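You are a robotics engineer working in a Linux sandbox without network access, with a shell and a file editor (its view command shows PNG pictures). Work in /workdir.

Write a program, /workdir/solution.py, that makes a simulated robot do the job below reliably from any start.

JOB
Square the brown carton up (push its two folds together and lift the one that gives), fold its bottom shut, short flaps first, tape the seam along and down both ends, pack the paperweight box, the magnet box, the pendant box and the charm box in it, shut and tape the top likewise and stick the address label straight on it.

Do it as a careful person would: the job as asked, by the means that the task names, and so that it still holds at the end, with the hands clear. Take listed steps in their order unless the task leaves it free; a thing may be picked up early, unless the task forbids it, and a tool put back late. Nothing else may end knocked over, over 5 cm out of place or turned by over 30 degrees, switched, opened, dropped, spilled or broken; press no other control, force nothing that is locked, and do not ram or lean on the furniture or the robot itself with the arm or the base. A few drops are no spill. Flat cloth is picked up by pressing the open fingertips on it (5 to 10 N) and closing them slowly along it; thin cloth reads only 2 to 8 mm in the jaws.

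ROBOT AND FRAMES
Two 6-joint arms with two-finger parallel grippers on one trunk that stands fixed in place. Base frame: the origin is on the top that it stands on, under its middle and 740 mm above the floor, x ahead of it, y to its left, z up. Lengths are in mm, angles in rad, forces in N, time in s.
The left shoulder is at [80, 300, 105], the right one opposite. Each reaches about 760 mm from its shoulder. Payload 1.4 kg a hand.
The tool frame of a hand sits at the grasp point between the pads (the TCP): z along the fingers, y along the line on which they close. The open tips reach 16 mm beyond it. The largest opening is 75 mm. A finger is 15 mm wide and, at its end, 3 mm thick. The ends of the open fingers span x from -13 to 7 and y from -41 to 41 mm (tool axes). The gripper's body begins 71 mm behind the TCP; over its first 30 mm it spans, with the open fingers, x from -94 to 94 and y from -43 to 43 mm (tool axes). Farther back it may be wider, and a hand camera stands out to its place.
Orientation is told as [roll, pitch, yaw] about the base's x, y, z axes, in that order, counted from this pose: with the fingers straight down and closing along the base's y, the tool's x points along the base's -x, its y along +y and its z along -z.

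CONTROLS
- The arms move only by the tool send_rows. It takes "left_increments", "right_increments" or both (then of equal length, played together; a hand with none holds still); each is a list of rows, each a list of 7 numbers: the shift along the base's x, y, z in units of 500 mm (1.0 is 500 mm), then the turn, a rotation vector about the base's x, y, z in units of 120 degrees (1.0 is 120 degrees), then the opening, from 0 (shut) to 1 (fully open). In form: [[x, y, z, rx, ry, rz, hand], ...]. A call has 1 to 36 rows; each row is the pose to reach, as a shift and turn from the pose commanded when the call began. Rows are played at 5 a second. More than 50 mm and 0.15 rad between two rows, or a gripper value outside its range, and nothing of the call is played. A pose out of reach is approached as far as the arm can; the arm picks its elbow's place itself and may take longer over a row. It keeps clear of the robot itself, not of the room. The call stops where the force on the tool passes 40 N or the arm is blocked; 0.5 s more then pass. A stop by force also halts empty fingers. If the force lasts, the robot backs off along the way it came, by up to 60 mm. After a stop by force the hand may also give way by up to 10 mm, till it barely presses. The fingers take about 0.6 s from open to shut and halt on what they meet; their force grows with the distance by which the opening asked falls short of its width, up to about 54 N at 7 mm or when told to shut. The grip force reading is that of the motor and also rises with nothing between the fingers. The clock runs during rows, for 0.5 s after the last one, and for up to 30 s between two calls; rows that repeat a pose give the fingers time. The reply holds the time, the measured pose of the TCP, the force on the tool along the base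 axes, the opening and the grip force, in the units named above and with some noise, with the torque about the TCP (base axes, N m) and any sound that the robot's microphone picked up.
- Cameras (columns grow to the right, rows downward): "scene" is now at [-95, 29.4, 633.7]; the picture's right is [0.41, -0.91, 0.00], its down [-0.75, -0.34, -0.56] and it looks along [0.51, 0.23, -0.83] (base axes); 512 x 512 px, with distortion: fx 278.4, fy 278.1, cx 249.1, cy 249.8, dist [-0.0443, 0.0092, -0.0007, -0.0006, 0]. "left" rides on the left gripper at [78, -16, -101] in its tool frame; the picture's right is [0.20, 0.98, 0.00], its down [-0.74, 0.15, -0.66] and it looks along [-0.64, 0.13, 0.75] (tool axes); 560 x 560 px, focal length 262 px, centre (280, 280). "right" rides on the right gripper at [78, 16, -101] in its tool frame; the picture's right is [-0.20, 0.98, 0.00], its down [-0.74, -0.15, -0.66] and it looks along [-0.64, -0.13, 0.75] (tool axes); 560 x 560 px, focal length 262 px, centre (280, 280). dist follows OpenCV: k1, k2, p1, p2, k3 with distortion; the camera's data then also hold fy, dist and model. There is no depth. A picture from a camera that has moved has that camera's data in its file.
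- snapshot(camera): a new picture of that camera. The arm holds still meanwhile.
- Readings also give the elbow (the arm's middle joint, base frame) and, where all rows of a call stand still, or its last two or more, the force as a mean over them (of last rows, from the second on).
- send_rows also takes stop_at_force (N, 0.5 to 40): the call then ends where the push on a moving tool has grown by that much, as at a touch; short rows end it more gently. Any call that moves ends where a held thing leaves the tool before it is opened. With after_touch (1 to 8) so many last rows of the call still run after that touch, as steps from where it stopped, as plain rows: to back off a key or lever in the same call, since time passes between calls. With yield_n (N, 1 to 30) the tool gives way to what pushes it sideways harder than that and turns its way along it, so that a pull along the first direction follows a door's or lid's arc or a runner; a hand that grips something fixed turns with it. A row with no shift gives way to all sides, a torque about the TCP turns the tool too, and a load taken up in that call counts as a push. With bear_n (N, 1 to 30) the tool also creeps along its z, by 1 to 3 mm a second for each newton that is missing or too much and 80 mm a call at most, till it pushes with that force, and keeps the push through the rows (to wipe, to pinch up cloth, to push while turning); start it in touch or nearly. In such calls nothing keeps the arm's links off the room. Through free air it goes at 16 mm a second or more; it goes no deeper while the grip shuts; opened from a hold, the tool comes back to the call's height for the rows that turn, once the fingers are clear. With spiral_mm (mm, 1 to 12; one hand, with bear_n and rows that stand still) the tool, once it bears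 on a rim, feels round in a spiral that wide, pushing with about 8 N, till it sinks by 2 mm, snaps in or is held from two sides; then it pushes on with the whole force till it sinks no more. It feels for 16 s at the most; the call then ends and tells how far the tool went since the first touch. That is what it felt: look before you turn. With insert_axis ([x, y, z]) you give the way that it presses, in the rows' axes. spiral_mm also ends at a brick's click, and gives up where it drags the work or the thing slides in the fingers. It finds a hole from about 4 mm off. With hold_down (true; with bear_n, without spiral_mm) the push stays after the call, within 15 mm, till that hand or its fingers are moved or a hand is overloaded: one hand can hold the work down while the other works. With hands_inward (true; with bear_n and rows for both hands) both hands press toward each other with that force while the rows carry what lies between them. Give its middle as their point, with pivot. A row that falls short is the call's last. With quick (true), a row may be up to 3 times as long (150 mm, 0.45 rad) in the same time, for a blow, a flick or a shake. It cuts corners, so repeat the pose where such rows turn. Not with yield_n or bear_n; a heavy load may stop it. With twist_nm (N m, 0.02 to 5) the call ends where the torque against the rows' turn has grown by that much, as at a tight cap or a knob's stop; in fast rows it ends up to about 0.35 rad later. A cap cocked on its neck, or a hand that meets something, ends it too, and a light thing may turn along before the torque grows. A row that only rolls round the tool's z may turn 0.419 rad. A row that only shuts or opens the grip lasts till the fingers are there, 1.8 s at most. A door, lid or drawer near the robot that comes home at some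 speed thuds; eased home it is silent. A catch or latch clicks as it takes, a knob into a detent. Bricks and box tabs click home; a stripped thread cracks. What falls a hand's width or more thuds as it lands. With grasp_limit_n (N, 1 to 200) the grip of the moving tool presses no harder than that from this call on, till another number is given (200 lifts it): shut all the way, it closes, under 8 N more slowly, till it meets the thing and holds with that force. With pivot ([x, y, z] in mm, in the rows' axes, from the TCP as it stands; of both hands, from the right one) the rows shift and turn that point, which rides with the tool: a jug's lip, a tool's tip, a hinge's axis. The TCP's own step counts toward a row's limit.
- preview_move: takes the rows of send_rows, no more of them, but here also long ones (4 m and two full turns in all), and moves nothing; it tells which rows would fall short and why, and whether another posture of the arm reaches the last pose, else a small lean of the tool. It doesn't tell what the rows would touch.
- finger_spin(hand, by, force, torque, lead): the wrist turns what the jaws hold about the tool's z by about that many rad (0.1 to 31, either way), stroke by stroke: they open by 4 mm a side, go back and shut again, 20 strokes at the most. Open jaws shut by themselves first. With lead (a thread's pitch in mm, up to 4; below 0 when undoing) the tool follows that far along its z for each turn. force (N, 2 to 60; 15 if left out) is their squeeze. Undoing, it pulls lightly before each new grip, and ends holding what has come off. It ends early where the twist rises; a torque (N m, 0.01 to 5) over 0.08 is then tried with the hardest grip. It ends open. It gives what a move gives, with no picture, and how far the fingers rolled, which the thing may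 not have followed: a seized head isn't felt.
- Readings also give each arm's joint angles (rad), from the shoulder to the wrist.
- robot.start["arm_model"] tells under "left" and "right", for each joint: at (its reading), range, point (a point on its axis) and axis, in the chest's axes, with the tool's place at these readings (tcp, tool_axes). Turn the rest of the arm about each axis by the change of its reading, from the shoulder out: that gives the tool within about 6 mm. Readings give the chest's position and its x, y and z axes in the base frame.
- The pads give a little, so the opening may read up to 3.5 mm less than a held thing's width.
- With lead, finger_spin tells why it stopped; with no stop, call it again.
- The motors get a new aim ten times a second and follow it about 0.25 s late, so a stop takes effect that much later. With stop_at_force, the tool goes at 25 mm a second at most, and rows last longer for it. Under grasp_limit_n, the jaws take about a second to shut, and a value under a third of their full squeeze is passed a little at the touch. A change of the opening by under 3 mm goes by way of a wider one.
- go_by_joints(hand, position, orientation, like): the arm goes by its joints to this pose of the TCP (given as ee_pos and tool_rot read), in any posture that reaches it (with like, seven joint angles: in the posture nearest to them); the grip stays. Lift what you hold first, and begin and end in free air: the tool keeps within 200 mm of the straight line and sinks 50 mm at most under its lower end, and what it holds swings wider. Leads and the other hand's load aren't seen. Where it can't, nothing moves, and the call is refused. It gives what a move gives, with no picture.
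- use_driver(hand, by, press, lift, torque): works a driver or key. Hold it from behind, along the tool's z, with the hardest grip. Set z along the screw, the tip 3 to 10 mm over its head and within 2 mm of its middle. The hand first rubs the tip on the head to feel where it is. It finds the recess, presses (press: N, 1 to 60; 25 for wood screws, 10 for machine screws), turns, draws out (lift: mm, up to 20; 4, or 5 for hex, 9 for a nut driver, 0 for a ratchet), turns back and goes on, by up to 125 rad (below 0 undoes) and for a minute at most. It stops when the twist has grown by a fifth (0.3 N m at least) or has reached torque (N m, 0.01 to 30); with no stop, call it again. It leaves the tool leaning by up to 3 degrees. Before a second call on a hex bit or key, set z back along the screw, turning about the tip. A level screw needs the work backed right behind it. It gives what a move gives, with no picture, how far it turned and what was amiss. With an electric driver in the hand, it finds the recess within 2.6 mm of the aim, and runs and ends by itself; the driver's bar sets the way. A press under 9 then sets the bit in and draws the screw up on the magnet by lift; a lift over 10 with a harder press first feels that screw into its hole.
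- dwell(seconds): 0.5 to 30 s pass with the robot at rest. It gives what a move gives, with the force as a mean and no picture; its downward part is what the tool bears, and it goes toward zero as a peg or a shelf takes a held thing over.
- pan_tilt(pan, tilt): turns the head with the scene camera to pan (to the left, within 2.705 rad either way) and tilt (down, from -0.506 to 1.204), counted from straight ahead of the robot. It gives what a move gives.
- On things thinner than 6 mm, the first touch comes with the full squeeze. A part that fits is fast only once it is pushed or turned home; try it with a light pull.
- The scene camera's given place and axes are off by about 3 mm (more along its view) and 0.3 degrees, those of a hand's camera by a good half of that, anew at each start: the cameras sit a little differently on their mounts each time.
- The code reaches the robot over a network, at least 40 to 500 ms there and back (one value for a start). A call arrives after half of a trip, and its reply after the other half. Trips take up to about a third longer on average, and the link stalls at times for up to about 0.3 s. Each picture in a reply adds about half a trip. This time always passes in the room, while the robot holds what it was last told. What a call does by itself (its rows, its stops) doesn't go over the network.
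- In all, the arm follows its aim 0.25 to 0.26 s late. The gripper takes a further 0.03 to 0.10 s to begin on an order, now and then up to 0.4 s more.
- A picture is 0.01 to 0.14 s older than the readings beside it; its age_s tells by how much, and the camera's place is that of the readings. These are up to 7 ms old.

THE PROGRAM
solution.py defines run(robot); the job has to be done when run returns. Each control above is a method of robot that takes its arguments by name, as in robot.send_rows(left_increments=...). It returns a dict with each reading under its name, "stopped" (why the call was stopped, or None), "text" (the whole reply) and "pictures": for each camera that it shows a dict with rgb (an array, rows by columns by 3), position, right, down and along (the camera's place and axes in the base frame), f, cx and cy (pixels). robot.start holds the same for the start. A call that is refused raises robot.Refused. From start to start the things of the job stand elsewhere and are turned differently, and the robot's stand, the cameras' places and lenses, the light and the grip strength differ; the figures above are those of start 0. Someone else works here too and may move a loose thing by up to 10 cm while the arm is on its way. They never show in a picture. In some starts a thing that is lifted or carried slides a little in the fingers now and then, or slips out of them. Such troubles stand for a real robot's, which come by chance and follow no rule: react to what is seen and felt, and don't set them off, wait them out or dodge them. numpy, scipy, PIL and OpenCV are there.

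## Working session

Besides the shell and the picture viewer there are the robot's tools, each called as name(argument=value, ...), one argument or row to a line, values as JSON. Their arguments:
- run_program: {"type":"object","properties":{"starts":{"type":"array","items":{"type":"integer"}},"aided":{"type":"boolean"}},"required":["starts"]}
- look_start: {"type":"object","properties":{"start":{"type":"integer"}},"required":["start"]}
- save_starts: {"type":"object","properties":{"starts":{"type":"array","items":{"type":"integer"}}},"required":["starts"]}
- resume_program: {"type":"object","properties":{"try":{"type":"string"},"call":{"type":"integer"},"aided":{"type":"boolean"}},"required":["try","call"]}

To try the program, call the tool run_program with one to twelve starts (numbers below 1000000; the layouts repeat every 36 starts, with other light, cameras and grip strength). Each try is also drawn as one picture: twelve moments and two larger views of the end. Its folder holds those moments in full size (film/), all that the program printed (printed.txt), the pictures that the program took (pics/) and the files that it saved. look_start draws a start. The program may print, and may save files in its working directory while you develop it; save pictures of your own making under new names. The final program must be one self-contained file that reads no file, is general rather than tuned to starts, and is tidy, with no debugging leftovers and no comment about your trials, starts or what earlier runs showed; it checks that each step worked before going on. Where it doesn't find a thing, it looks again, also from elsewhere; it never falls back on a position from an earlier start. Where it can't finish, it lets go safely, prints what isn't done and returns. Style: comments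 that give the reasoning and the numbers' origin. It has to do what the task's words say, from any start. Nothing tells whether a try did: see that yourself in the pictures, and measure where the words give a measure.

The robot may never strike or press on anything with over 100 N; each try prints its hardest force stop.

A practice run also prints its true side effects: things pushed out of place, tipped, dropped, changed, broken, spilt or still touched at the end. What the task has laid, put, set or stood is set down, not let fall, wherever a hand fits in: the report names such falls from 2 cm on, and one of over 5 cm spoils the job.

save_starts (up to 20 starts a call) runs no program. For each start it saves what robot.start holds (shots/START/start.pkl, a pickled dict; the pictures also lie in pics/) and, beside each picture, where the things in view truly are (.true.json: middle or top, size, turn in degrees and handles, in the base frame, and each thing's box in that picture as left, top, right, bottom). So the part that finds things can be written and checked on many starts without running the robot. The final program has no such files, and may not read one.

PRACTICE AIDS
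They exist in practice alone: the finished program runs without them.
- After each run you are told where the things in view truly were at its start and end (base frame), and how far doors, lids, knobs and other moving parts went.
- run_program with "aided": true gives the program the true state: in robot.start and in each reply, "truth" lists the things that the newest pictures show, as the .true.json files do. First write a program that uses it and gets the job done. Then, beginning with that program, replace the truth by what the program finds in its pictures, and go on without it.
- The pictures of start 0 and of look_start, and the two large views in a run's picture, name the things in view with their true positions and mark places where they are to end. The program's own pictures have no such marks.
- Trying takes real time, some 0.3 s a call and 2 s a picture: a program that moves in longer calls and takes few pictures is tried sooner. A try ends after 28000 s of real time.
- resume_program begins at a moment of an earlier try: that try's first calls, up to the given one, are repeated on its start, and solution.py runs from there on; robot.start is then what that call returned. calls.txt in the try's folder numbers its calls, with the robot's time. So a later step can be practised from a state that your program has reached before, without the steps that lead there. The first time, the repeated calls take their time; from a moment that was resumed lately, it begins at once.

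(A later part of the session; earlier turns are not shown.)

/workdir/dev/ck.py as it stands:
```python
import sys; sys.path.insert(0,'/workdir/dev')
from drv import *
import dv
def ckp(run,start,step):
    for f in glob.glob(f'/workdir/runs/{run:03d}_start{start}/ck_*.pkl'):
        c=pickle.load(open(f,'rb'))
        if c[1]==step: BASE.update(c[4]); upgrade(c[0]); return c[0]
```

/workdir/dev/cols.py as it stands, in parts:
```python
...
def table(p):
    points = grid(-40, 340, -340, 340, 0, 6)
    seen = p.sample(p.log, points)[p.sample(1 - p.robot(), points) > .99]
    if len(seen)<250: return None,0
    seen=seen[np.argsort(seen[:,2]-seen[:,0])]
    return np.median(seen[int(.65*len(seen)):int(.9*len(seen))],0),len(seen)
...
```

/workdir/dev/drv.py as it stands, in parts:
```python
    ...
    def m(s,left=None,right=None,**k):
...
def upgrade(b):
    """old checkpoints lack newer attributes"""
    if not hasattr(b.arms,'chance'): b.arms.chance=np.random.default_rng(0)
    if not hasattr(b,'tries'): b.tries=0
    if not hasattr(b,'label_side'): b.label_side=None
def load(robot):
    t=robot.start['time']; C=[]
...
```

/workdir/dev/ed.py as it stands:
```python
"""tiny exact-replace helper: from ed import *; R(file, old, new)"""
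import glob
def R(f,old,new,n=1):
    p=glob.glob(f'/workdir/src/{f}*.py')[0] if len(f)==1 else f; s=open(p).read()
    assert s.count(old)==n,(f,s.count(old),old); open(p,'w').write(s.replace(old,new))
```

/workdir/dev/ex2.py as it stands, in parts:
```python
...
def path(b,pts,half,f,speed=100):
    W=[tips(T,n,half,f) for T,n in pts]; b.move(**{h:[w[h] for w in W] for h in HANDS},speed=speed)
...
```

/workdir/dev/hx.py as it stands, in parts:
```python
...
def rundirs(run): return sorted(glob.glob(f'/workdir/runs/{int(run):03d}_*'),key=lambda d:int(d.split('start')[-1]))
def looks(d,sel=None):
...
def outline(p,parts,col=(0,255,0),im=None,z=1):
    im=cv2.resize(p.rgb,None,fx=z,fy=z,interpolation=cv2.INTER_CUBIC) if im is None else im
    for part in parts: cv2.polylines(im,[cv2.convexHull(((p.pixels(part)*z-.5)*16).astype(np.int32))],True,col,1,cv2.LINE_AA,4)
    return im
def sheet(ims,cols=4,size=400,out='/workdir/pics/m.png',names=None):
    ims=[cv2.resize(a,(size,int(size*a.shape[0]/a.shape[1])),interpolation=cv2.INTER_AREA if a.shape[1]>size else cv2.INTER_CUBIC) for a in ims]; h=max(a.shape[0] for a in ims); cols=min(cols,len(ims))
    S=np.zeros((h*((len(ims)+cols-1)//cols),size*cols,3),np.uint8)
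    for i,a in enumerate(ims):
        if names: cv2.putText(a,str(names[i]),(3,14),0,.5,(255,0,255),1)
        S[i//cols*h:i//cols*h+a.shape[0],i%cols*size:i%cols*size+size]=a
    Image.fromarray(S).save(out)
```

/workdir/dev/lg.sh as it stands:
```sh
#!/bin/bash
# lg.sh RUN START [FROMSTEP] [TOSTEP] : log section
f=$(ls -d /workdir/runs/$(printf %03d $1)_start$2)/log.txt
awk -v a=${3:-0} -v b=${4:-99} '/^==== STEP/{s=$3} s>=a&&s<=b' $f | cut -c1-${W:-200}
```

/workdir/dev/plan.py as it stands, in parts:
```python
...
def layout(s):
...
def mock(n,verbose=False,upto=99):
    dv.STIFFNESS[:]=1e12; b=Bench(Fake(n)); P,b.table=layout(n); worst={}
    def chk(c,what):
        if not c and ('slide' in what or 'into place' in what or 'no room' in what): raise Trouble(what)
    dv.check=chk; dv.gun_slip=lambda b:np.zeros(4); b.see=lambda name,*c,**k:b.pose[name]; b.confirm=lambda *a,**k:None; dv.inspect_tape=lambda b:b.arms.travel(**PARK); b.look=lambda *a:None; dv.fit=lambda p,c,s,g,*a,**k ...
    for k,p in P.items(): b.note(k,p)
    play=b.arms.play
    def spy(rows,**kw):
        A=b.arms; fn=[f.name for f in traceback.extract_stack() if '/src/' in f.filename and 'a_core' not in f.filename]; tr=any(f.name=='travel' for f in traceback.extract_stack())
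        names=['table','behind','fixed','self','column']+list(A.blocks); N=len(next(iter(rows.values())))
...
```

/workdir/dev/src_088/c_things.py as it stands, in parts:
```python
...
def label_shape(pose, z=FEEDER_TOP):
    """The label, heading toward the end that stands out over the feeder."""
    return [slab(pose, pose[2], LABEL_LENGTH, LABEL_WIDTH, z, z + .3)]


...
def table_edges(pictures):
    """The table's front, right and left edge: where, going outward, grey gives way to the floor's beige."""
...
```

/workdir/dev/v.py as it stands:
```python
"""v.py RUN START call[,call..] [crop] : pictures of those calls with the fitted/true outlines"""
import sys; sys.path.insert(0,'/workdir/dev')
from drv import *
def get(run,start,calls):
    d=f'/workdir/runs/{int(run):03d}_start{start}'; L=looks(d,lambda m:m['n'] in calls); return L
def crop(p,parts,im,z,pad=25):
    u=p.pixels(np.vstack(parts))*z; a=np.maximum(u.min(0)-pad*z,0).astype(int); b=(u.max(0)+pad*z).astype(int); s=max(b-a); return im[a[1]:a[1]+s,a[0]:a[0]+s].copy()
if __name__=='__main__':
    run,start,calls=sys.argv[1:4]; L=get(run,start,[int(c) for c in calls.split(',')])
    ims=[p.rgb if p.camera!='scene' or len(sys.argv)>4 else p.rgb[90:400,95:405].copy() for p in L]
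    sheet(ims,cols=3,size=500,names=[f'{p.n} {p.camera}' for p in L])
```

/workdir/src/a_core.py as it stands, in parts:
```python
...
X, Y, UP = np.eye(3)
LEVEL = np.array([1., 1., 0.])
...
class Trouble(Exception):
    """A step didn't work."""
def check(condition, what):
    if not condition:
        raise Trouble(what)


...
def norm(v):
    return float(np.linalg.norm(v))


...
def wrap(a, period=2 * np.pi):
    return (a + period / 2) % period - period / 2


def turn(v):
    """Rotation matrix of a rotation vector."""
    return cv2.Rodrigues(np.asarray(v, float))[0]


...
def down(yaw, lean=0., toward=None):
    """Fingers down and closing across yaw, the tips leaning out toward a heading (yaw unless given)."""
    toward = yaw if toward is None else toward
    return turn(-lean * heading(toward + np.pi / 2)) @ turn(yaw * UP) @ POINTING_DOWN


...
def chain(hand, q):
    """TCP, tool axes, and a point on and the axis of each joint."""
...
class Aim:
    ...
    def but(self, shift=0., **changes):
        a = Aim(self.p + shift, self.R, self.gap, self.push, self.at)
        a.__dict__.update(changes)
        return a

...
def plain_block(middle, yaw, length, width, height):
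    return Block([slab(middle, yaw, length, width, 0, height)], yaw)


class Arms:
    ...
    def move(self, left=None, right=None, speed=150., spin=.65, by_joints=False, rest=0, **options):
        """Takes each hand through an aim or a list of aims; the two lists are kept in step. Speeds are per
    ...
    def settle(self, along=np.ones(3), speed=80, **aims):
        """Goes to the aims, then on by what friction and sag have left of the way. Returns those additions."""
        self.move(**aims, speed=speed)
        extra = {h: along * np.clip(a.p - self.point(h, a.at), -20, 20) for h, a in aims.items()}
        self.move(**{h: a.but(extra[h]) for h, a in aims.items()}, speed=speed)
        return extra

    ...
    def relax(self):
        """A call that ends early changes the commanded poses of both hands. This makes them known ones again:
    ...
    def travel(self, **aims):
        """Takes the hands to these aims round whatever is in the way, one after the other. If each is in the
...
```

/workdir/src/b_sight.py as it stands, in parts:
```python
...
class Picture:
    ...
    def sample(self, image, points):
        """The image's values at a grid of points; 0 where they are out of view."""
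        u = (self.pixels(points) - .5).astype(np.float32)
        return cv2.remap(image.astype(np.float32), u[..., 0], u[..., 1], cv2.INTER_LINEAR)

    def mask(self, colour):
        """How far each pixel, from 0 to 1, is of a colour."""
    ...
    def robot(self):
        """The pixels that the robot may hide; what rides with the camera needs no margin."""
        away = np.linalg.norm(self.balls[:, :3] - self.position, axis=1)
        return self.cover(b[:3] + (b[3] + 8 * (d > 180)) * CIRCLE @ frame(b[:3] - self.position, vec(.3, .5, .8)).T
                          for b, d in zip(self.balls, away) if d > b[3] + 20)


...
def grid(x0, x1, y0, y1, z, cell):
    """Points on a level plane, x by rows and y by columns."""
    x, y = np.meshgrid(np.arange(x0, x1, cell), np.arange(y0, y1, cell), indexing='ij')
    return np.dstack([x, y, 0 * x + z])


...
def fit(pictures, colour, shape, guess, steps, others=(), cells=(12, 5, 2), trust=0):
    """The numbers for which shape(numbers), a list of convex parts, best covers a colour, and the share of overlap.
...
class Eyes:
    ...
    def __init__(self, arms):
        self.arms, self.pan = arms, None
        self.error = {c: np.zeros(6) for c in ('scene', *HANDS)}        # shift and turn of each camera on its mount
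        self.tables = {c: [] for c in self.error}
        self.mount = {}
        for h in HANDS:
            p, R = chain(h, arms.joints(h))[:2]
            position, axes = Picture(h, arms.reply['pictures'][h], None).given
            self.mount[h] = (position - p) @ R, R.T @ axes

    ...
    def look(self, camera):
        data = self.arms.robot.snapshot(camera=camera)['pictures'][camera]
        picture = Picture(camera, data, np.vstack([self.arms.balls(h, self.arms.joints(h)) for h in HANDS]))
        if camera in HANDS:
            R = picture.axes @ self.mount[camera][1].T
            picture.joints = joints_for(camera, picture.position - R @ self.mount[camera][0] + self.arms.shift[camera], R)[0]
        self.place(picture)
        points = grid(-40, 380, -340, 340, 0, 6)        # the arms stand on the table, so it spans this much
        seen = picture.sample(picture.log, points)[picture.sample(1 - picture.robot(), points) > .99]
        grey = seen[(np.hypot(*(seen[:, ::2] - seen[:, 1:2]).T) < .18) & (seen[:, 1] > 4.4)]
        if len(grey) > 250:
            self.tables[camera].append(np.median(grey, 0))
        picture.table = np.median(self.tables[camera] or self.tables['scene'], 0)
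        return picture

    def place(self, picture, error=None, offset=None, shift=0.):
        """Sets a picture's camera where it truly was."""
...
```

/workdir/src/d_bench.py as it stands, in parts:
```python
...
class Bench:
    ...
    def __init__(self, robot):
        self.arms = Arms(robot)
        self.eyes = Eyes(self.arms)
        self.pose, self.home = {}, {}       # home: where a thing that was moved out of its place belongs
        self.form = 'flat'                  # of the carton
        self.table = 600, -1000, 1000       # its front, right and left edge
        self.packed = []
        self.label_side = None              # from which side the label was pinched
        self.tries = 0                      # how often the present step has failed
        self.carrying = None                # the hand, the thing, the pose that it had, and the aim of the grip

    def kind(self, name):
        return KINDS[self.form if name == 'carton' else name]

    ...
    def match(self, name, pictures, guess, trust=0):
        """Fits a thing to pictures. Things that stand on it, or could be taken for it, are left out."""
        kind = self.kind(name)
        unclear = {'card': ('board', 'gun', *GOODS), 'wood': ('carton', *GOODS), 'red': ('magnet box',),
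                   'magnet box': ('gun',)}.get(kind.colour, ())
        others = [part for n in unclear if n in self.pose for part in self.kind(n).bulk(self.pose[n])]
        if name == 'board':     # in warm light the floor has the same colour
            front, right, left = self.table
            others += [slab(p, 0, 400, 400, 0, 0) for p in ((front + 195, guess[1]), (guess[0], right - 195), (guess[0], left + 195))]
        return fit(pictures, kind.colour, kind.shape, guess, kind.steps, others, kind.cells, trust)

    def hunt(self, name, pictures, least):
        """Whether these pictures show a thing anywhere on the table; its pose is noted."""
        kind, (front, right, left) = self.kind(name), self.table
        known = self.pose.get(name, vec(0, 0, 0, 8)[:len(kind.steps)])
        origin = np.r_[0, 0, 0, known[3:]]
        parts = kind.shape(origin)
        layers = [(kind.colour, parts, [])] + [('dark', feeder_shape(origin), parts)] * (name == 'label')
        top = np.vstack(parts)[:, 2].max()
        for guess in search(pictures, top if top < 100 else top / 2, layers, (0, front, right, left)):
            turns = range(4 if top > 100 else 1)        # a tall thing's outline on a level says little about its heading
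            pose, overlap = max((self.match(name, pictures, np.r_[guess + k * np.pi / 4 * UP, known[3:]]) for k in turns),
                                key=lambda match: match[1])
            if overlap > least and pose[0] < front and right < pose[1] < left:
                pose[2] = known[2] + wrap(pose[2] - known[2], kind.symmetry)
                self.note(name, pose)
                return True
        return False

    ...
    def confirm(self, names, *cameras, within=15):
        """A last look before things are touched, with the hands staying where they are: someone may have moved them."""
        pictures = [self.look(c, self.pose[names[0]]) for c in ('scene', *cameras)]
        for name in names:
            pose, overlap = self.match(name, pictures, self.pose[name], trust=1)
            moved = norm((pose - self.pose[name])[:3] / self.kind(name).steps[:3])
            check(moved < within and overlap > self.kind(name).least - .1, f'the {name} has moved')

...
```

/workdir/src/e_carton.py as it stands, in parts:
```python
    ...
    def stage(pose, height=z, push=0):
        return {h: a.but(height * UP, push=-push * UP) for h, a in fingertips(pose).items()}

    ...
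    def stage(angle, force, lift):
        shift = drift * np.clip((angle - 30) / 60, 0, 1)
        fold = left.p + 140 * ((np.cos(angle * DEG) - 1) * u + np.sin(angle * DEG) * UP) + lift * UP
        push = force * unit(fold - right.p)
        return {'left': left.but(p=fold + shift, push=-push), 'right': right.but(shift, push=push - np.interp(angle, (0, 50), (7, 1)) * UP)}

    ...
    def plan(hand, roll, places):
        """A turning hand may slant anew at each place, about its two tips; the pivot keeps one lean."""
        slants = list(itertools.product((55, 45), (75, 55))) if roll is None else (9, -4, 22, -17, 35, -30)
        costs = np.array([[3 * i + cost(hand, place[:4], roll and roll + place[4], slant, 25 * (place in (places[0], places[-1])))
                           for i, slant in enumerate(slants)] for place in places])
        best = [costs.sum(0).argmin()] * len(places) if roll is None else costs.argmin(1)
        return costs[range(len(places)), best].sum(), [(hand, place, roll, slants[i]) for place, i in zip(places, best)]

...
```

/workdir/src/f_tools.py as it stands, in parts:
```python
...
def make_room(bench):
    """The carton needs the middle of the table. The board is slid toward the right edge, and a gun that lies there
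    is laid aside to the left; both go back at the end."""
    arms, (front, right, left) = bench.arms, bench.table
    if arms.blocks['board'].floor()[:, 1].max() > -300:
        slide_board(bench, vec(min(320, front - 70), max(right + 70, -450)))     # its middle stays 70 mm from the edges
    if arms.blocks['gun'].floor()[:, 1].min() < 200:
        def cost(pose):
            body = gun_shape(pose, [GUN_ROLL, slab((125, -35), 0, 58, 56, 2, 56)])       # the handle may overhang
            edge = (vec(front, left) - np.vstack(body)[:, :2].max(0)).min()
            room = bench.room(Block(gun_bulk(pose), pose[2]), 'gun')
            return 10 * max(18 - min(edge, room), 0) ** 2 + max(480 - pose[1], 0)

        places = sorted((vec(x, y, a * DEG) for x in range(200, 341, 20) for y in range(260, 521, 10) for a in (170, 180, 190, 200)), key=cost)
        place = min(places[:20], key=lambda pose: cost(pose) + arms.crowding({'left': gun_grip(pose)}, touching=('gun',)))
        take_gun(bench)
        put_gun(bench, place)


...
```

```bash
cd /workdir && cp -r src src_092 && cat > /tmp/p1.py <<'EOF'
import sys; sys.path.insert(0,'/workdir/dev')
from ed import *
# 1 blocked with the gun
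R('a','''        for first in range(0, len(next(iter(rows.values()))), 36):
            for h, r in rows.items():''','''        count = len(next(iter(rows.values())))
        for first in range(0, count, 36):
            for h, r in rows.items():''')
R('a','''            if reply['stopped'] or 'out of reach' in reply['text']:
                why = reply['stopped'] or next(s for s in reply['text'].split('\\n') if 'out of reach' in s)
                self.relax()
                raise Trouble(f'a move ended early ({why})')
''','''            why = reply['stopped'] or next((s for s in reply['text'].split('\\n') if 'out of reach' in s), None)
            if why:
                # A wrist that is level bends so far under a load that it may count as blocked in the last row, in
                # free air. Then the work goes on, once the other hand presses as before.
                aims = dict(self.aim)
                self.relax()
                check(any(self.load[h] and f'row {count - first} ({h} hand): the arm was blocked' in why for h in rows),
                      f'a move ended early ({why})')
                self.move(**{h: aim for h, aim in aims.items() if not self.load[h]}, speed=60)
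''')
R('a','''aim.at) - aim.p) > 45:''','''aim.at) - aim.p) > (65 if self.load[hand] else 45):''')
# 6 balls, margin
R('a','''        arm += [(*(elbow + t * (shoulder - elbow)), 36) for t in (.2, .4, .6, .8, 1)] + [(*(foot - 55 * UP), 46)]''',
'''        arm += [(*(elbow + t * (shoulder - elbow)), 36) for t in (.2, .4, .6, .8)] + [(*shoulder, 48), (*(foot - 55 * UP), 56)]''')
R('a','''        self.blocks = {}
        self.sounds''','''        self.blocks = {}
        self.margin = 25                            # the clearance that is sought where there is a choice of poses
        self.sounds''')
R('a','''margin at 200 mm per rad, falls short of 25 mm. A lean''','''leeway at 200 mm per rad, falls short of the margin. A lean''')
R('a','''            for h, (q, margin) in postures.items():''','''            for h, (q, leeway) in postures.items():''')
R('a','''np.r_[200 * margin, 25 - 100 * norm(chain(h, q)[1] - stage[h].R),''','''np.r_[200 * leeway, self.margin - 100 * norm(chain(h, q)[1] - stage[h].R),''')
R('a','''(np.maximum(25 - room, 0) ** 2''','''(np.maximum(self.margin - room, 0) ** 2''')
# 3 white
R('b','''        if colour == 'white':       # paper is lighter than the table by 0.25 and bluer by 0.04; its print is closed over
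            white = (strength < .15) & (light + 2 * blue > .17)
            return cv2.morphologyEx(white.astype(np.float32), cv2.MORPH_CLOSE, np.ones((3, 3)))''',
'''        if colour == 'white':
            # Paper is lighter than the table by 0.25, or by what a bright picture's range leaves of that. Its print
            # is closed over. The robot has white parts too.
            white = (strength < .15) & (log.mean(2) > .65 * min(.25, np.log(259) - self.table.mean()))
            return cv2.morphologyEx(white.astype(np.float32), cv2.MORPH_CLOSE, np.ones((3, 3))) * (1 - self.robot())''')
# 4 table reference
R('b','''        points = grid(-40, 380, -340, 340, 0, 6)        # the arms stand on the table, so it spans this much
        seen = picture.sample(picture.log, points)[picture.sample(1 - picture.robot(), points) > .99]
        grey = seen[(np.hypot(*(seen[:, ::2] - seen[:, 1:2]).T) < .18) & (seen[:, 1] > 4.4)]
        if len(grey) > 250:
            self.tables[camera].append(np.median(grey, 0))
''','''        points = grid(-40, 340, -340, 340, 0, 6)        # the arms stand on the table, so it spans this much
        seen = picture.sample(picture.log, points)[picture.sample(1 - picture.robot(), points) > .99]
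        seen = seen[seen[:, 1] > 4.4]                   # not in deep shadow
        if len(seen) > 350:                             # under any cast, the table is bluer than wood and card
            coolness = seen[:, 2] - seen[:, 0]
            self.tables[camera].append(np.median(seen[abs(coolness - np.percentile(coolness, 80)) < .08], 0))
''')
# 2 furniture
R('d','''    bench.table = table_edges(pictures)
''','''    front, right, _ = bench.table = table_edges(pictures)
    for name, gap, height in (('counter', 28, 160), ('oven', 150, 425)):        # off the table's front right corner
        arms.blocks[name] = plain_block((front + gap + 312, right - gap - 300), 0, 600, 600, height)
''')
# 5 last look
R('f','''    extra = arms.settle(LEVEL, **{hand: aim.but(50 * UP)})[hand]
''','''    extra = arms.settle(LEVEL, **{hand: aim.but(50 * UP)})[hand]
    bench.confirm([name], hand, within=12)
''')
# 8 right tip down
R('e','''    check(max(left.p[2], right.p[2]) < 9, 'a finger has landed on the carton')
''','''    check(max(left.p[2], right.p[2]) < 9, 'a finger has landed on the carton')
    right.p[2] = min(right.p[2], 0)
''')
EOF
python /tmp/p1.py; cat dev/cols.py; grep -n "def check" -A3 src/a_core.py
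```

```text
"""colour survey over saved starts"""
import sys; sys.path.insert(0,'/workdir/dev')
from hx import *
import json
from plan import Fake
def pictures(n):
    f=Fake(n); A=Arms(f); balls=np.vstack([A.balls(h,A.joints(h)) for h in HANDS]); out={}
    for c,d in f.start['pictures'].items():
        p=Picture(c,d,balls); p.rgb=d['rgb']; p.truth={t['name'].replace('brown carton ',''):t for t in json.load(open(f'/workdir/shots/{n}/pics/000_{c}.true.json'))['things']}; out[c]=p
    return out
def table(p):
    points = grid(-40, 340, -340, 340, 0, 6)
    seen = p.sample(p.log, points)[p.sample(1 - p.robot(), points) > .99]
    if len(seen)<250: return None,0
    seen=seen[np.argsort(seen[:,2]-seen[:,0])]
    return np.median(seen[int(.65*len(seen)):int(.9*len(seen))],0),len(seen)
if __name__=='__main__':
    R={c:[] for c in('scene',*HANDS)}; W=[]
    for n in sorted(int(x) for x in os.listdir('/workdir/shots')):
        P=pictures(n)
        for c,p in P.items():
            t,k=table(p)
            if t is not None: R[c].append((n,np.exp(t[1])-4,100*(t[0]-t[1]),100*(t[2]-t[1])))
            if c=='scene' and 'address label' in p.truth:
                L=p.truth['address label']; pts=np.array([[at((*L['centre'][:2],L['yaw']*DEG),x,y,75) for x in range(-28,29,7)] for y in range(-45,46,7)])
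                ok=p.sample(1-p.robot(),pts)>.99
                if ok.sum()>30:
                    l=np.percentile(p.sample(p.log,pts)[ok],70,axis=0); W.append((n,np.exp(t[1])-4,np.exp(l[1])-4,*(100*(l-t))))
    for c,r in R.items():
        r=np.array(r); print(c,len(r)); print(np.percentile(r[:,1:],[0,2,10,50,90,98,100],axis=0).T.round()); print('brightest',r[np.argsort(-r[:,1])[:5],0],'bluest',r[np.argsort(r[:,2]-r[:,3])[:5],0],'reddest',r[np.argsort(r[:,3]-r[:,2])[:5],0])
    W=np.array(W); print(W[np.argsort(W[:,1])][[0,1,2,10,20,30,-20,-10,-6,-5,-4,-3,-2,-1]].round())
24:def check(condition, what):
25-    if not condition:
26-        raise Trouble(what)
27-
```

```bash
cd /workdir && cat > /tmp/p2.py <<'EOF'
import sys; sys.path.insert(0,'/workdir/dev')
from ed import *
R('b','''        seen = seen[seen[:, 1] > 4.4]                   # not in deep shadow
        if len(seen) > 350:                             # under any cast, the table is bluer than wood and card
''','''        seen = seen[(np.hypot(*(seen[:, ::2] - seen[:, 1:2]).T) < .45) & (seen[:, 1] > 4.4)]        # pale and not in deep shadow
        if len(seen) > 350:         # under any cast, the table is bluer than wood and card
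''')
EOF
python /tmp/p2.py; cat > /tmp/t1.py <<'EOF'
import sys; sys.path.insert(0,'/workdir/dev')
from v import *
from multiprocessing import Pool
def one(d):
    L=looks(d); T={c:[] for c in('scene',*HANDS)}; out={c:[] for c in T}
    for p in L:
        points = grid(-40, 340, -340, 340, 0, 6)
        seen = p.sample(p.log, points)[p.sample(1 - p.robot(), points) > .99]
        seen = seen[(np.hypot(*(seen[:, ::2] - seen[:, 1:2]).T) < .45) & (seen[:, 1] > 4.4)]
        if len(seen)>350:
            c=seen[:,2]-seen[:,0]; T[p.camera].append(np.median(seen[abs(c-np.percentile(c,80))<.08],0))
        if T[p.camera]: out[p.camera].append(np.median(T[p.camera],0)); last=(p.camera,p.table)
        if T[p.camera]: T.setdefault('old'+p.camera,[]).append(p.table)
    s=d.split('start')[-1]
    for c in out:
        o=np.array(out[c]); f=lambda t:f'{t[1]:.2f} {100*(t[0]-t[1]):.0f} {100*(t[2]-t[1]):.0f}'
        tt=np.array(T[c]); cool=tt[:,2]-tt[:,0]
        s+=f' | {c[0]} n{len(tt)} new {f(o[min(8,len(o)-1)])} / {f(o[-1])} old {f(T["old"+c][-1])} bad {(abs(cool-np.median(cool))>.06).mean():.1f}'
    return s
for s in Pool(6).map(one,rundirs(92)): print(s)
EOF
time python /tmp/t1.py; nproc
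```

```text
3 | s n121 new 5.17 -1 -5 / 5.17 -1 -5 old 5.17 -1 -5 bad 0.0 | l n20 new 5.15 -1 -6 / 5.13 -2 -8 old 5.16 -2 -6 bad 0.3 | r n12 new 5.17 3 -7 / 5.18 3 -8 old 5.21 3 -7 bad 0.0
16 | s n83 new 5.15 1 -7 / 5.14 1 -7 old 5.14 1 -7 bad 0.0 | l n19 new 5.03 2 -5 / 5.09 -2 -4 old 5.05 -3 -5 bad 0.1 | r n11 new 5.22 -5 -3 / 5.23 -4 -3 old 5.26 -5 -3 bad 0.0
28 | s n96 new 5.29 1 -6 / 5.29 1 -6 old 5.29 1 -6 bad 0.0 | l n16 new 5.32 1 -2 / 5.35 -1 -2 old 5.34 -0 -2 bad 0.1 | r n26 new 5.33 1 -5 / 5.33 0 -4 old 5.34 0 -5 bad 0.1
110 | s n76 new 5.32 -2 -8 / 5.29 -2 -8 old 5.30 -2 -8 bad 0.0 | l n14 new 5.43 0 -5 / 5.40 0 -5 old 5.44 -1 -6 bad 0.1 | r n20 new 5.26 3 -9 / 5.31 3 -10 old 5.33 3 -9 bad 0.0
148 | s n79 new 5.05 -4 -2 / 5.04 -4 -2 old 5.04 -4 -2 bad 0.0 | l n13 new 5.15 1 -4 / 5.15 0 -4 old 5.16 0 -4 bad 0.1 | r n23 new 5.29 -3 -4 / 5.21 -3 -4 old 5.29 -3 -4 bad 0.0
190 | s n75 new 5.04 -4 -7 / 5.04 -4 -7 old 5.04 -4 -7 bad 0.0 | l n18 new 4.98 -6 -4 / 4.98 -7 -5 old 4.98 -6 -4 bad 0.0 | r n11 new 5.11 -5 -5 / 5.09 -4 -5 old 5.09 -3 -5 bad 0.1
235 | s n92 new 5.25 -1 -4 / 5.24 -1 -4 old 5.25 -1 -4 bad 0.0 | l n20 new 5.44 11 -32 / 5.55 1 -9 old 5.55 -0 -2 bad 0.4 | r n19 new 5.27 -4 -6 / 5.24 -2 -5 old 5.27 -4 -5 bad 0.2
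284 | s n102 new 5.08 7 -9 / 5.08 7 -9 old 5.08 7 -9 bad 0.0 | l n17 new 5.12 1 -7 / 5.10 1 -7 old 5.11 1 -7 bad 0.0 | r n9 new 4.91 -0 -4 / 4.91 -0 -4 old 4.95 -0 -4 bad 0.0
293 | s n76 new 5.02 -3 2 / 4.99 -3 2 old 4.99 -3 2 bad 0.0 | l n13 new 5.31 1 -1 / 5.30 -1 -1 old 5.31 -1 -1 bad 0.1 | r n21 new 5.16 -5 -0 / 5.15 -5 0 old 5.18 -5 -1 bad 0.0
330 | s n72 new 5.12 -5 -3 / 5.12 -5 -3 old 5.13 -5 -3 bad 0.0 | l n11 new 5.12 0 -5 / 5.14 -1 -5 old 5.20 -1 -5 bad 0.1 | r n19 new 5.32 -26 9 / 5.30 -26 9 old 5.33 -11 -11 bad 0.1
367 | s n80 new 5.14 -2 -8 / 5.13 -2 -8 old 5.13 -2 -7 bad 0.0 | l n13 new 5.05 -3 -6 / 5.05 -3 -6 old 5.10 -3 -5 bad 0.0 | r n17 new 5.09 2 -7 / 5.07 2 -7 old 5.06 2 -7 bad 0.0
405 | s n80 new 5.45 -3 1 / 5.45 -3 1 old 5.46 -2 1 bad 0.0 | l n10 new 5.10 12 -15 / 5.08 11 -14 old 5.40 -2 1 bad 1.0 | r n5 new 5.20 -3 2 / 5.20 -3 2 old 5.28 -3 1 bad 0.0
2
real	0m27.789s
user	0m36.260s
sys	0m7.868s
```

```bash
cd /workdir && cat > /tmp/t2.py <<'EOF'
import sys; sys.path.insert(0,'/workdir/dev')
from v import *
ims=[];names=[]
for st in (235,405):
    L=looks(f'/workdir/runs/092_start{st}',lambda m:m['camera']=='left'); k=0
    for p in L:
        points = grid(-40, 340, -340, 340, 0, 6)
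        seen = p.sample(p.log, points)[p.sample(1 - p.robot(), points) > .99]
        seen = seen[(np.hypot(*(seen[:, ::2] - seen[:, 1:2]).T) < .45) & (seen[:, 1] > 4.4)]
        if len(seen)>350:
            c=seen[:,2]-seen[:,0]; t=np.median(seen[abs(c-np.percentile(c,80))<.08],0); s=f'{p.n} {t[1]:.2f} {100*(t[0]-t[1]):.0f} {100*(t[2]-t[1]):.0f}'
            print(st,s,len(seen),(np.percentile(c,[10,30,50,70,80,90,97])*100).round())
            if k in(0,3,6): ims.append(p.rgb.copy()); names.append(s)
            k+=1
sheet(ims,cols=3,size=330,names=names)
EOF
python /tmp/t2.py
```

```text
235 17 5.43 13 -34 528 [-52. -50. -48. -46. -45. -44. -43.]
235 19 5.38 18 -35 758 [-56. -54. -52. -50. -49. -48. -46.]
235 21 5.45 11 -34 623 [-50. -47. -46. -44. -43. -41. -40.]
235 23 5.49 7 -35 429 [-45. -43. -41. -39. -39. -38. -37.]
235 25 5.44 11 -34 546 [-49. -47. -46. -45. -44. -43. -42.]
235 27 5.53 2 -21 1694 [-57. -56. -54. -45. -21.  -3.  -0.]
235 29 5.54 1 -12 1756 [-46. -43. -40. -35. -12.  -0.   0.]
235 31 5.39 1 -6 1771 [-53. -50. -46. -13.  -8.  -0.   0.]
235 36 5.55 -0 -0 2143 [-54. -15.  -4.  -0.  -0.   0.  17.]
235 38 5.55 -1 -4 1920 [-38. -14.  -5.  -3.  -1.  -0.  10.]
235 40 5.56 -0 -3 1985 [-42.  -9.  -3.  -2.  -0.   0.  13.]
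235 42 5.55 -0 -0 2136 [-39.  -7.  -3.  -0.   0.   0.   5.]
235 44 5.48 -2 -5 4186 [-57. -16.  -4.  -3.  -3.  -3.  -1.]
235 109 5.39 16 -35 442 [-56. -53. -52. -50. -49. -48. -45.]
235 189 5.56 -0 -0 536 [-0. -0. -0.  0.  0.  0.  0.]
235 239 5.56 0 0 428 [-0. -0.  0.  0.  0.  0.  0.]
235 244 5.55 -0 -3 1253 [-61. -22.  -4.  -2.  -0.  -0.   0.]
235 401 5.56 0 -0 530 [-2. -1. -0.  0.  0.  0.  0.]
235 452 5.56 -0 0 369 [-0. -0.  0.  0.  0.  0.  0.]
235 457 5.55 -1 -6 2054 [-52. -41. -37.  -5.  -4.  -1.   0.]
405 25 5.06 19 -26 1429 [-49. -48. -45. -43. -43. -14.   4.]
405 39 5.20 -3 2 632 [-49. -44. -42. -17.   3.   5.   6.]
405 82 5.11 19 -26 1409 [-49. -47. -44. -43. -43. -14.   4.]
405 96 5.22 -3 1 633 [-49. -44. -42. -18.   3.   5.   6.]
405 139 5.08 19 -26 1423 [-49. -47. -45. -43. -43. -15.   4.]
405 153 5.04 -3 -0 671 [-48. -43. -41.   1.   3.   5.   6.]
405 196 5.04 19 -26 1428 [-49. -47. -45. -43. -43. -15.   4.]
405 210 5.19 -3 2 631 [-49. -43. -42. -10.   3.   5.   6.]
405 253 5.00 19 -26 1423 [-50. -48. -45. -44. -43. -15.   4.]
405 267 5.08 -2 1 668 [-48. -43. -41.  -0.   3.   5.   6.]
```

View /workdir/pics/m.png

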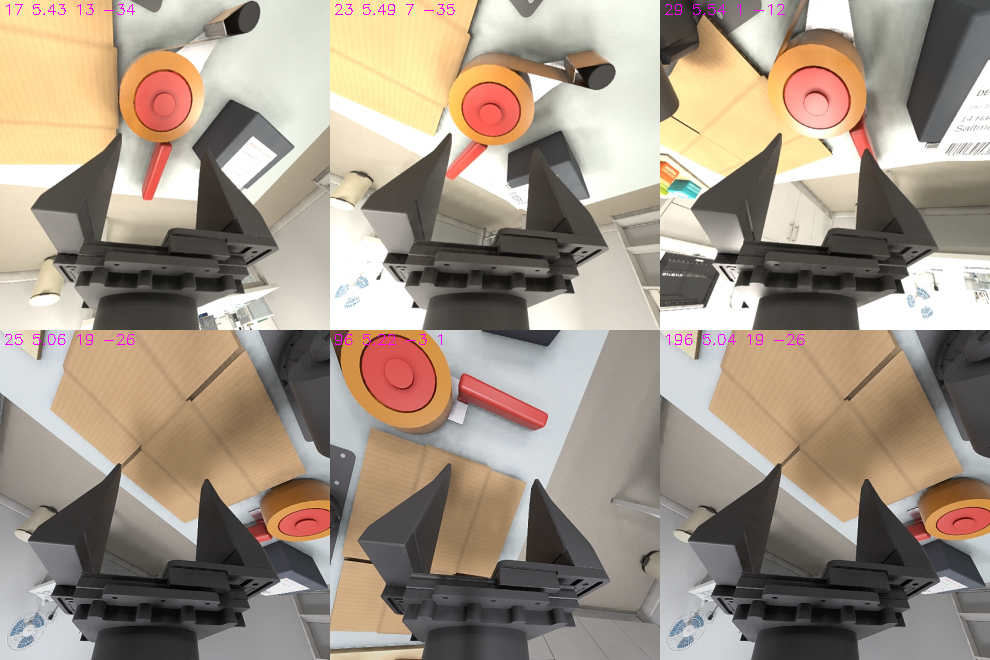

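```bash
cd /workdir && cat > /tmp/t1.py <<'EOF'
import sys; sys.path.insert(0,'/workdir/dev')
from v import *
from multiprocessing import Pool
def one(d):
    L=looks(d); S={c:np.zeros((0,3)) for c in('scene',*HANDS)}; out={c:[] for c in S}; old={}
    edges=(360,-360,360)
    for i,p in enumerate(L):
        if i==6: edges=table_edges(L[:6])
        front,right,left=edges
        points = grid(-40, front-20, right+20, left-20, 0, 12)
        seen = p.sample(p.log, points)[p.sample(1 - p.robot(), points) > .99]
        seen = seen[(np.hypot(*(seen[:, ::2] - seen[:, 1:2]).T) < .45) & (seen[:, 1] > 4.4)]
        pool=S[p.camera]=np.vstack([S[p.camera],seen])
        if len(pool)>100:
            c=pool[:,2]-pool[:,0]; out[p.camera].append(np.median(pool[abs(c-np.percentile(c,80))<.08],0))
        old[p.camera]=p.table
    s=d.split('start')[-1]
    for c in out:
        o=np.array(out[c]); f=lambda t:f'{t[1]:.2f} {100*(t[0]-t[1]):.0f} {100*(t[2]-t[1]):.0f}'
        s+=f' |{c[0]} {f(o[0])} / {f(o[min(12,len(o)-1)])} / {f(o[-1])} old {f(old[c])}'
    return s
for s in Pool(2).map(one,rundirs(92)): print(s)
EOF
time python /tmp/t1.py
```

```text
3 |s 5.18 -1 -6 / 5.16 -1 -5 / 5.15 -1 -5 old 5.17 -1 -5 |l 5.21 -3 -6 / 5.19 -3 -6 / 5.17 -3 -6 old 5.16 -2 -6 |r 5.19 2 -7 / 5.18 3 -7 / 5.18 3 -7 old 5.21 3 -7
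16 |s 5.18 1 -7 / 5.15 1 -7 / 5.15 1 -7 old 5.14 1 -7 |l 5.22 -3 -4 / 5.16 -3 -4 / 5.15 -3 -4 old 5.05 -3 -5 |r 5.09 -5 -3 / 5.26 -5 -3 / 5.27 -5 -3 old 5.26 -5 -3
28 |s 5.32 1 -6 / 5.29 1 -6 / 5.29 1 -6 old 5.29 1 -6 |l 5.39 -0 -3 / 5.31 -0 -2 / 5.33 -0 -2 old 5.34 -0 -2 |r 5.35 0 -5 / 5.31 1 -5 / 5.31 1 -5 old 5.34 0 -5
110 |s 5.33 -1 -8 / 5.31 -2 -8 / 5.29 -2 -8 old 5.30 -2 -8 |l 5.47 -1 -5 / 5.42 -1 -5 / 5.43 -1 -5 old 5.44 -1 -6 |r 5.29 3 -9 / 5.31 3 -9 / 5.31 3 -9 old 5.33 3 -9
148 |s 5.09 -4 -2 / 5.06 -4 -3 / 5.04 -4 -3 old 5.04 -4 -2 |l 5.33 -1 -5 / 5.18 0 -4 / 5.18 0 -4 old 5.16 0 -4 |r 5.35 -3 -4 / 5.30 -3 -4 / 5.29 -3 -4 old 5.29 -3 -4
190 |s 5.04 -4 -7 / 5.05 -4 -6 / 5.07 -4 -6 old 5.04 -4 -7 |l 5.06 -6 -4 / 5.03 -6 -4 / 5.04 -7 -4 old 4.98 -6 -4 |r 5.14 -4 -4 / 5.11 -5 -4 / 5.12 -5 -4 old 5.09 -3 -5
235 |s 5.28 -1 -4 / 5.24 -2 -4 / 5.23 -1 -4 old 5.25 -1 -4 |l 5.46 -2 -6 / 5.52 -1 -5 / 5.54 -1 -5 old 5.55 -0 -2 |r 5.32 -3 -5 / 5.26 -3 -6 / 5.25 -4 -6 old 5.27 -4 -5
284 |s 5.09 7 -9 / 5.09 7 -9 / 5.09 7 -9 old 5.08 7 -9 |l 5.17 1 -7 / 5.14 1 -7 / 5.13 1 -7 old 5.11 1 -7 |r 4.89 -1 -3 / 4.98 -1 -3 / 4.97 -1 -3 old 4.95 -0 -4
293 |s 5.02 -3 2 / 5.01 -3 2 / 5.00 -3 2 old 4.99 -3 2 |l 5.40 -2 -3 / 5.32 -1 -2 / 5.31 -1 -2 old 5.31 -1 -1 |r 5.01 -1 -1 / 5.20 -4 -0 / 5.19 -5 -0 old 5.18 -5 -1
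330 |s 5.13 -5 -3 / 5.12 -5 -3 / 5.12 -5 -3 old 5.13 -5 -3 |l 5.13 -1 -5 / 5.16 -1 -5 / 5.16 -1 -5 old 5.20 -1 -5 |r 5.22 -26 9 / 5.31 -25 9 / 5.32 -25 9 old 5.33 -11 -11
367 |s 5.16 -2 -8 / 5.15 -2 -8 / 5.15 -1 -8 old 5.13 -2 -7 |l 5.20 -2 -6 / 5.11 -2 -6 / 5.12 -2 -5 old 5.10 -3 -5 |r 5.13 2 -7 / 5.09 3 -7 / 5.09 3 -7 old 5.06 2 -7
405 |s 5.46 -3 2 / 5.45 -3 1 / 5.45 -3 1 old 5.46 -2 1 |l 5.31 -4 2 / 5.35 -3 2 / 5.35 -3 2 old 5.40 -2 1 |r 5.28 -3 1 / 5.24 -3 1 / 5.24 -3 1 old 5.28 -3 1
real	0m24.588s
user	0m42.937s
sys	0m1.766s
```

```bash
cd /workdir && cat > /tmp/p3.py <<'EOF'
import sys; sys.path.insert(0,'/workdir/dev')
from ed import *
s=open('/workdir/src/b_sight.py').read()
a=s.index('        points = grid(-40, 340, -340, 340, 0, 6)'); b=s.index('        return picture\n\n    def place')
s=s[:a]+'''        points = grid(-40, self.table[0] - 20, self.table[1] + 20, self.table[2] - 20, 0, 12)
        seen = picture.sample(picture.log, points)[picture.sample(1 - picture.robot(), points) > .99]
        pale = seen[(np.hypot(*(seen[:, ::2] - seen[:, 1:2]).T) < .45) & (seen[:, 1] > 4.4)]        # nor in deep shadow
        self.samples[camera] = np.vstack([self.samples[camera], pale])
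        pale = self.samples[camera if len(self.samples[camera]) > 100 else 'scene']
        coolness = pale[:, 2] - pale[:, 0]          # under any cast, the table is bluer than the wood and the card on it
        picture.table = np.median(pale[abs(coolness - np.percentile(coolness, 80)) < .08], 0).astype(np.float32)
'''+s[b:]
open('/workdir/src/b_sight.py','w').write(s)
R('b','''        self.tables = {c: [] for c in self.error}
''','''        self.table = 360, -360, 360         # its front, right and left edge: at least so much, since the arms stand on it
        self.samples = {c: np.zeros((0, 3)) for c in self.error}        # of its colour in each camera
''')
R('d','''        self.table = 600, -1000, 1000       # its front, right and left edge
''','')
R('d','''front, right, left = self.table''','''front, right, left = self.eyes.table''')
R('d','''self.kind(name), self.table''','''self.kind(name), self.eyes.table''')
R('d','''bench.table = table_edges''','''eyes.table = table_edges''')
R('f','''bench.arms, bench.table''','''bench.arms, bench.eyes.table''')
R('/workdir/dev/drv.py','''    if not hasattr(b,'label_side'): b.label_side=None
''','''    if not hasattr(b,'label_hold'): b.label_hold=None
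    if not hasattr(b,'maybe'): b.maybe=[]
    if not hasattr(b.arms,'margin'): b.arms.margin=25
    if not hasattr(b.eyes,'samples'):
        b.eyes.table=b.table; b.eyes.samples={c:np.zeros((0,3)) for c in b.eyes.error}
        front,right,_=b.table
        for name, gap, height in (('counter', 28, 160), ('oven', 150, 425)): b.arms.blocks[name] = plain_block((front + gap + 312, right - gap - 300), 0, 600, 600, height)
''')
R('/workdir/dev/plan.py','''P,b.table=layout(n); worst={}''','''P,b.eyes.table=layout(n); worst={}; front,right,_=b.eyes.table
    for name, gap, height in (('counter', 28, 160), ('oven', 150, 425)): b.arms.blocks[name] = plain_block((front + gap + 312, right - gap - 300), 0, 600, 600, height)''')
EOF
python /tmp/p3.py; cat > /tmp/t3.py <<'EOF'
import sys; sys.path.insert(0,'/workdir/dev')
from v import *
from ck import ckp
ims=[];names=[]
for d in rundirs(92):
    st=int(d.split('start')[-1]); b=ckp(92,st,13)
    if b is None: continue
    L=looks(d,lambda m:'take_label' in m['tag'] and 'see' in m['tag'] and 'find' not in m['tag'])[:2]
    if len(L)<2: continue
    if st==235: L[1].table=vec(5.53,5.54,5.49)
    T=L[1].all['address label']; tp=vec(*T['centre'][:2],T['yaw']*DEG-np.pi/2); s=f'{st} head {np.log(259)-L[1].table.mean():.2f}'
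    for P in (L,L[:1],L[1:]):
        pose,ov=b.match('label',P,b.pose['label']); e=(pose-tp)[:2]@turn(tp[2]*UP)[:2,:2]; s+=f' | {e.round()} {wrap(pose[2]-tp[2])/DEG:.0f} ov {ov:.2f}'
        if P is L and st in(235,110): im=outline(L[1],label_shape(pose)); ims+=[im,np.dstack([(L[1].mask('white')*255).astype(np.uint8)]*3)]
    f,ov=fit(L,'dark',feeder_shape,b.pose['label'],(1,1,.015),label_shape(b.pose['label'])); e=(f-tp)[:2]@turn(tp[2]*UP)[:2,:2]; s+=f' || feeder {e.round()} {wrap(f[2]-tp[2])/DEG:.0f} ov {ov:.2f}'
    print(s)
sheet(ims,cols=4,size=300)
EOF
python /tmp/t3.py
```

```text
16 head 0.51 | [ 3. -1.] 1 ov 0.87 | [ 0. -0.] -0 ov 0.85 | [15. -1.] 2 ov 0.86 || feeder [-7.  8.] 9 ov 0.87
110 head 0.14 | [4. 4.] 1 ov 0.76 | [ 2. -1.] 1 ov 0.76 | [-26.   5.] 0 ov 0.86 || feeder [-6.  1.] 2 ov 0.88
190 head 0.61 | [ 3. -0.] 1 ov 0.90 | [ 3. -2.] -1 ov 0.90 | [4. 1.] 3 ov 0.89 || feeder [-4. 15.] 9 ov 0.88
235 head 0.04 | [ 29. -12.] -26 ov 0.64 | [2. 1.] -0 ov 0.00 | [ 29. -12.] -26 ov 0.64 || feeder [-38. -27.] 42 ov 0.77
284 head 0.46 | [-2. -3.] 2 ov 0.88 | [-1. -3.] -1 ov 0.82 | [-3. -3.] 2 ov 0.89 || feeder [-12.   6.] -1 ov 0.83
293 head 0.26 | [-1.  1.] -1 ov 0.78 | [5. 1.] 11 ov 0.48 | [-1.  1.] -1 ov 0.79 || feeder [-7. -4.] -3 ov 0.89
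367 head 0.48 | [-4. -2.] -1 ov 0.92 | [2. 2.] 0 ov 0.55 | [-4. -3.] -0 ov 0.92 || feeder [-14. -66.] -17 ov 0.80
```

View /workdir/pics/m.png

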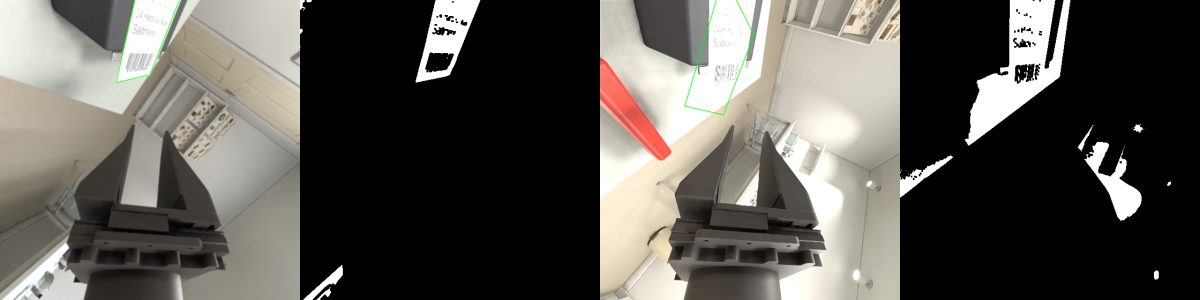

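```bash
cd /workdir && cat > /tmp/p4.py <<'EOF'
import sys; sys.path.insert(0,'/workdir/dev')
from ed import *
R('b','''            white = (strength < .15) & (log.mean(2) > .65 * min(.25, np.log(259) - self.table.mean()))
            return cv2.morphologyEx(white.astype(np.float32), cv2.MORPH_CLOSE, np.ones((3, 3))) * (1 - self.robot())''',
'''            white = (strength < .15) & (log.mean(2) > .65 * min(.25, self.headroom()))
            white = cv2.morphologyEx(white.astype(np.float32), cv2.MORPH_CLOSE, np.ones((3, 3)))
            return np.maximum(white, holes(white)) * (1 - self.robot())''')
R('b','''    def mask(self, colour):''','''    def headroom(self):
        """How much lighter than the table a thing can look."""
        return np.log(255 + 4) - self.table.mean()

    def mask(self, colour):''')
R('b','''    x, steps = np.array(guess, float), np.array(steps, float)
''','''    x, steps = np.array(guess, float), np.array(steps, float)
    pictures = showing(colour, pictures)
''')
R('b','''        masks = [(p, p.mask(colour)) for p in pictures]''','''        masks = [(p, p.mask(colour)) for p in showing(colour, pictures)]''')
R('b','''def holes(mask):''','''def showing(colour, pictures):
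    """To an overexposed hand camera the table is as white as paper."""
    return [p for p in pictures if colour != 'white' or p.camera == 'scene' or p.headroom() > .08]


def holes(mask):''')
R('a','''# out of the head's view of the work
''','''# out of the head's view of the work
AHEAD = {h: Aim((400, SIDE[h] * 290, 150), down(0, .2)) for h in HANDS}                 # and of what lies beside it
''')
R('d','''self.arms.travel(**{h: PARK[h]})
                except''','''self.arms.travel(**{h: (PARK, AHEAD, PARK)[attempt][h]})
                except''')
EOF
python /tmp/p4.py; sed -i 's/for P in (L,L\[:1\],L\[1:\]):/for P in (L,L[:1],L[1:])[:2+(st!=235)]:/' /tmp/t3.py; python /tmp/t3.py; W=200 dev/lg.sh 92 235 13 13 | head -40
```

```text
16 head 0.51 | [ 3. -1.] 1 ov 0.92 | [ 0. -0.] -0 ov 0.94 | [15. -1.] 1 ov 0.89 || feeder [-7.  8.] 9 ov 0.87
110 head 0.14 | [4. 4.] 1 ov 0.93 | [ 3. -1.] 0 ov 0.87 | [4. 5.] -1 ov 0.98 || feeder [-6.  1.] 2 ov 0.88
190 head 0.61 | [ 3. -0.] 1 ov 0.92 | [ 3. -2.] -1 ov 0.96 | [4. 1.] 3 ov 0.90 || feeder [-4. 15.] 9 ov 0.88
235 head 0.04 | [2. 1.] -0 ov 0.00 | [2. 1.] -0 ov 0.00 || feeder [-38. -27.] 42 ov 0.77
284 head 0.46 | [-2. -3.] 2 ov 0.96 | [-0. -3.] -1 ov 0.92 | [-3. -3.] 2 ov 0.96 || feeder [-12.   6.] -1 ov 0.83
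293 head 0.26 | [-1.  1.] -1 ov 0.95 | [5. 1.] 11 ov 0.48 | [-1.  1.] -1 ov 0.97 || feeder [-7. -4.] -3 ov 0.89
367 head 0.48 | [-4. -2.] -1 ov 0.94 | [2. 2.] 0 ov 0.55 | [-4. -3.] -0 ov 0.94 || feeder [-14. -66.] -17 ov 0.80
==== STEP 13 sticking the label on
461 SEE stick_label:378 carton [297. -21.] [12. 89. 89. 90.  2.] ov 0.95 | true [297. -21.  52.] a=12 ez=[ -0.   0. 100.] th=87 bt=90 fb=90 ft=90 lt=90 rt=91
462 735s take_label:325 R [328 -417 225] off[-2 3 -5] 2d F[0 0 -1] g30
463 737s take_label:325 L [291 516 148] off[1 -1 -2] 1d F[2 0 1] g31
466 SEE take_label:326 label [159. 635.] [-3.] ov 0.60 | true [242.0, 586.0, 75.0] 76.0 tilt 0
467 740s take_label:325 R [328 -417 226] off[-2 3 -4] 2d F[1 -0 -0] g30
468 741s take_label:325 L [218 572 149] off[-0 -2 -0] 0d F[4 0 1] g31
470 SEE take_label:326 label [392. 649.] [139.] ov 0.69 | true [242.0, 586.0, 75.0] 76.0 tilt 0
471 742s take_label:325 R [328 -417 226] off[-2 3 -4] 2d F[0 -0 -1] g30
472 746s take_label:325 L [231 633 273] off[2 -1 -9] 2d F[0 0 -1] g31
473 749s take_label:325 L [305 643 141] off[0 -0 3] 0d F[1 -0 1] g31
476 753s find:103 L [329 419 225] off[-1 -1 -5] 1d F[-1 1 -3] g31
477 754s find:103 R [328 -418 227] off[-2 2 -3] 1d F[-1 0 -0] g30
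483 SEE take_label:326 label [104. 348.] [61.] ov 0.84 | true [242.0, 586.0, 75.0] 76.0 tilt 0
484 766s take_label:330 L [86 428 87] off[1 -1 0] 64d F[3 -1 -2] g31
485 766s take_label:330 L [85 428 85] off[2 -3 -1] 63d F[2 -0 -1] g31
486 768s take_label:331 L [115 411 78] off[-3 0 2] 57d F[-1 -0 0] g31
487 769s take_label:332 L [111 400 79] off[0 3 2] 68d F[1 1 0] g31
488 770s take_label:332 L [111 398 78] off[-0 3 4] 68d F[-2 0 2] g31
489 772s take_label:333 L [111 398 78] off[-0 3 4] 68d F[-0 0 1] g0
FAILED stick_label:380 take_label:334 move:289 between:277 command:265 Trouble: the left hand cannot reach [111. 395. 164.]
While sticking the label on: the left hand cannot reach [111. 395. 164.].
  >> 490 left hand out of reach, approached as far as the arm can: row 2 (row 2: the arm would meet the robot's body; short by 2.0 mm and 0.105 rad)
492 775s  R [328 -417 227] off[0 -0 0] 0d F[0 0 1] g30
493 778s  L [327 417 226] off[-3 -3 -4] 1d F[-2 0 -4] g0
494 778s  R [328 -419 228] off[-2 1 -2] 1d F[-0 1 -2] g30
497 781s find:103 L [328 416 227] off[-2 -4 -3] 1d F[-1 -0 -2] g0
498 782s find:103 R [328 -418 228] off[-2 2 -2] 1d F[-1 0 -0] g30
504 SEE  label [105. 347.] [62.] ov 0.85 | true [242.0, 586.0, 75.0] 76.0 tilt 0
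506 SEE  board [ 313. -391.] [-22.] ov 0.99 | true [314.0, -390.0, 4.0] 158.0 tilt 0
508 SEE  carton [297. -21.] [12. 89. 88. 90.  2.] ov 0.95 | true [297. -21.  52.] a=12 ez=[ -0.  -0. 100.] th=87 bt=90 ft=90 rt=91
510 SEE  gun [217. 442.] [-178.] ov 0.87 | true [217.0, 442.0, 29.0] -177.0 tilt 0
==== STEP 13 sticking the label on
512 SEE stick_label:378 carton [297. -21.] [12. 88. 87. 90.  2.] ov 0.95 | true [297. -21.  52.] a=12 ez=[ -0.  -0. 100.] th=87 bt=90 ft=90 rt=91
513 797s take_label:325 R [329 -418 228] off[-1 2 -2] 1d F[-1 -0 0] g30
514 799s take_label:325 L [185 376 156] off[4 -1 1] 65d F[1 1 3] g30
517 SEE take_label:326 label [ 50. 328.] [128.] ov 0.78 | true [242.0, 586.0, 75.0] 76.0 tilt 0
518 802s take_label:325 R [329 -418 228] off[-1 2 -2] 1d F[1 -0 -0] g30
519 804s take_label:325 L [142 494 219] off[-1 -3 -4] 1d F[2 -1 1] g30
520 806s take_label:325 L [54 409 155] off[0 -1 0] 79d F[0 -1 2] g30
```

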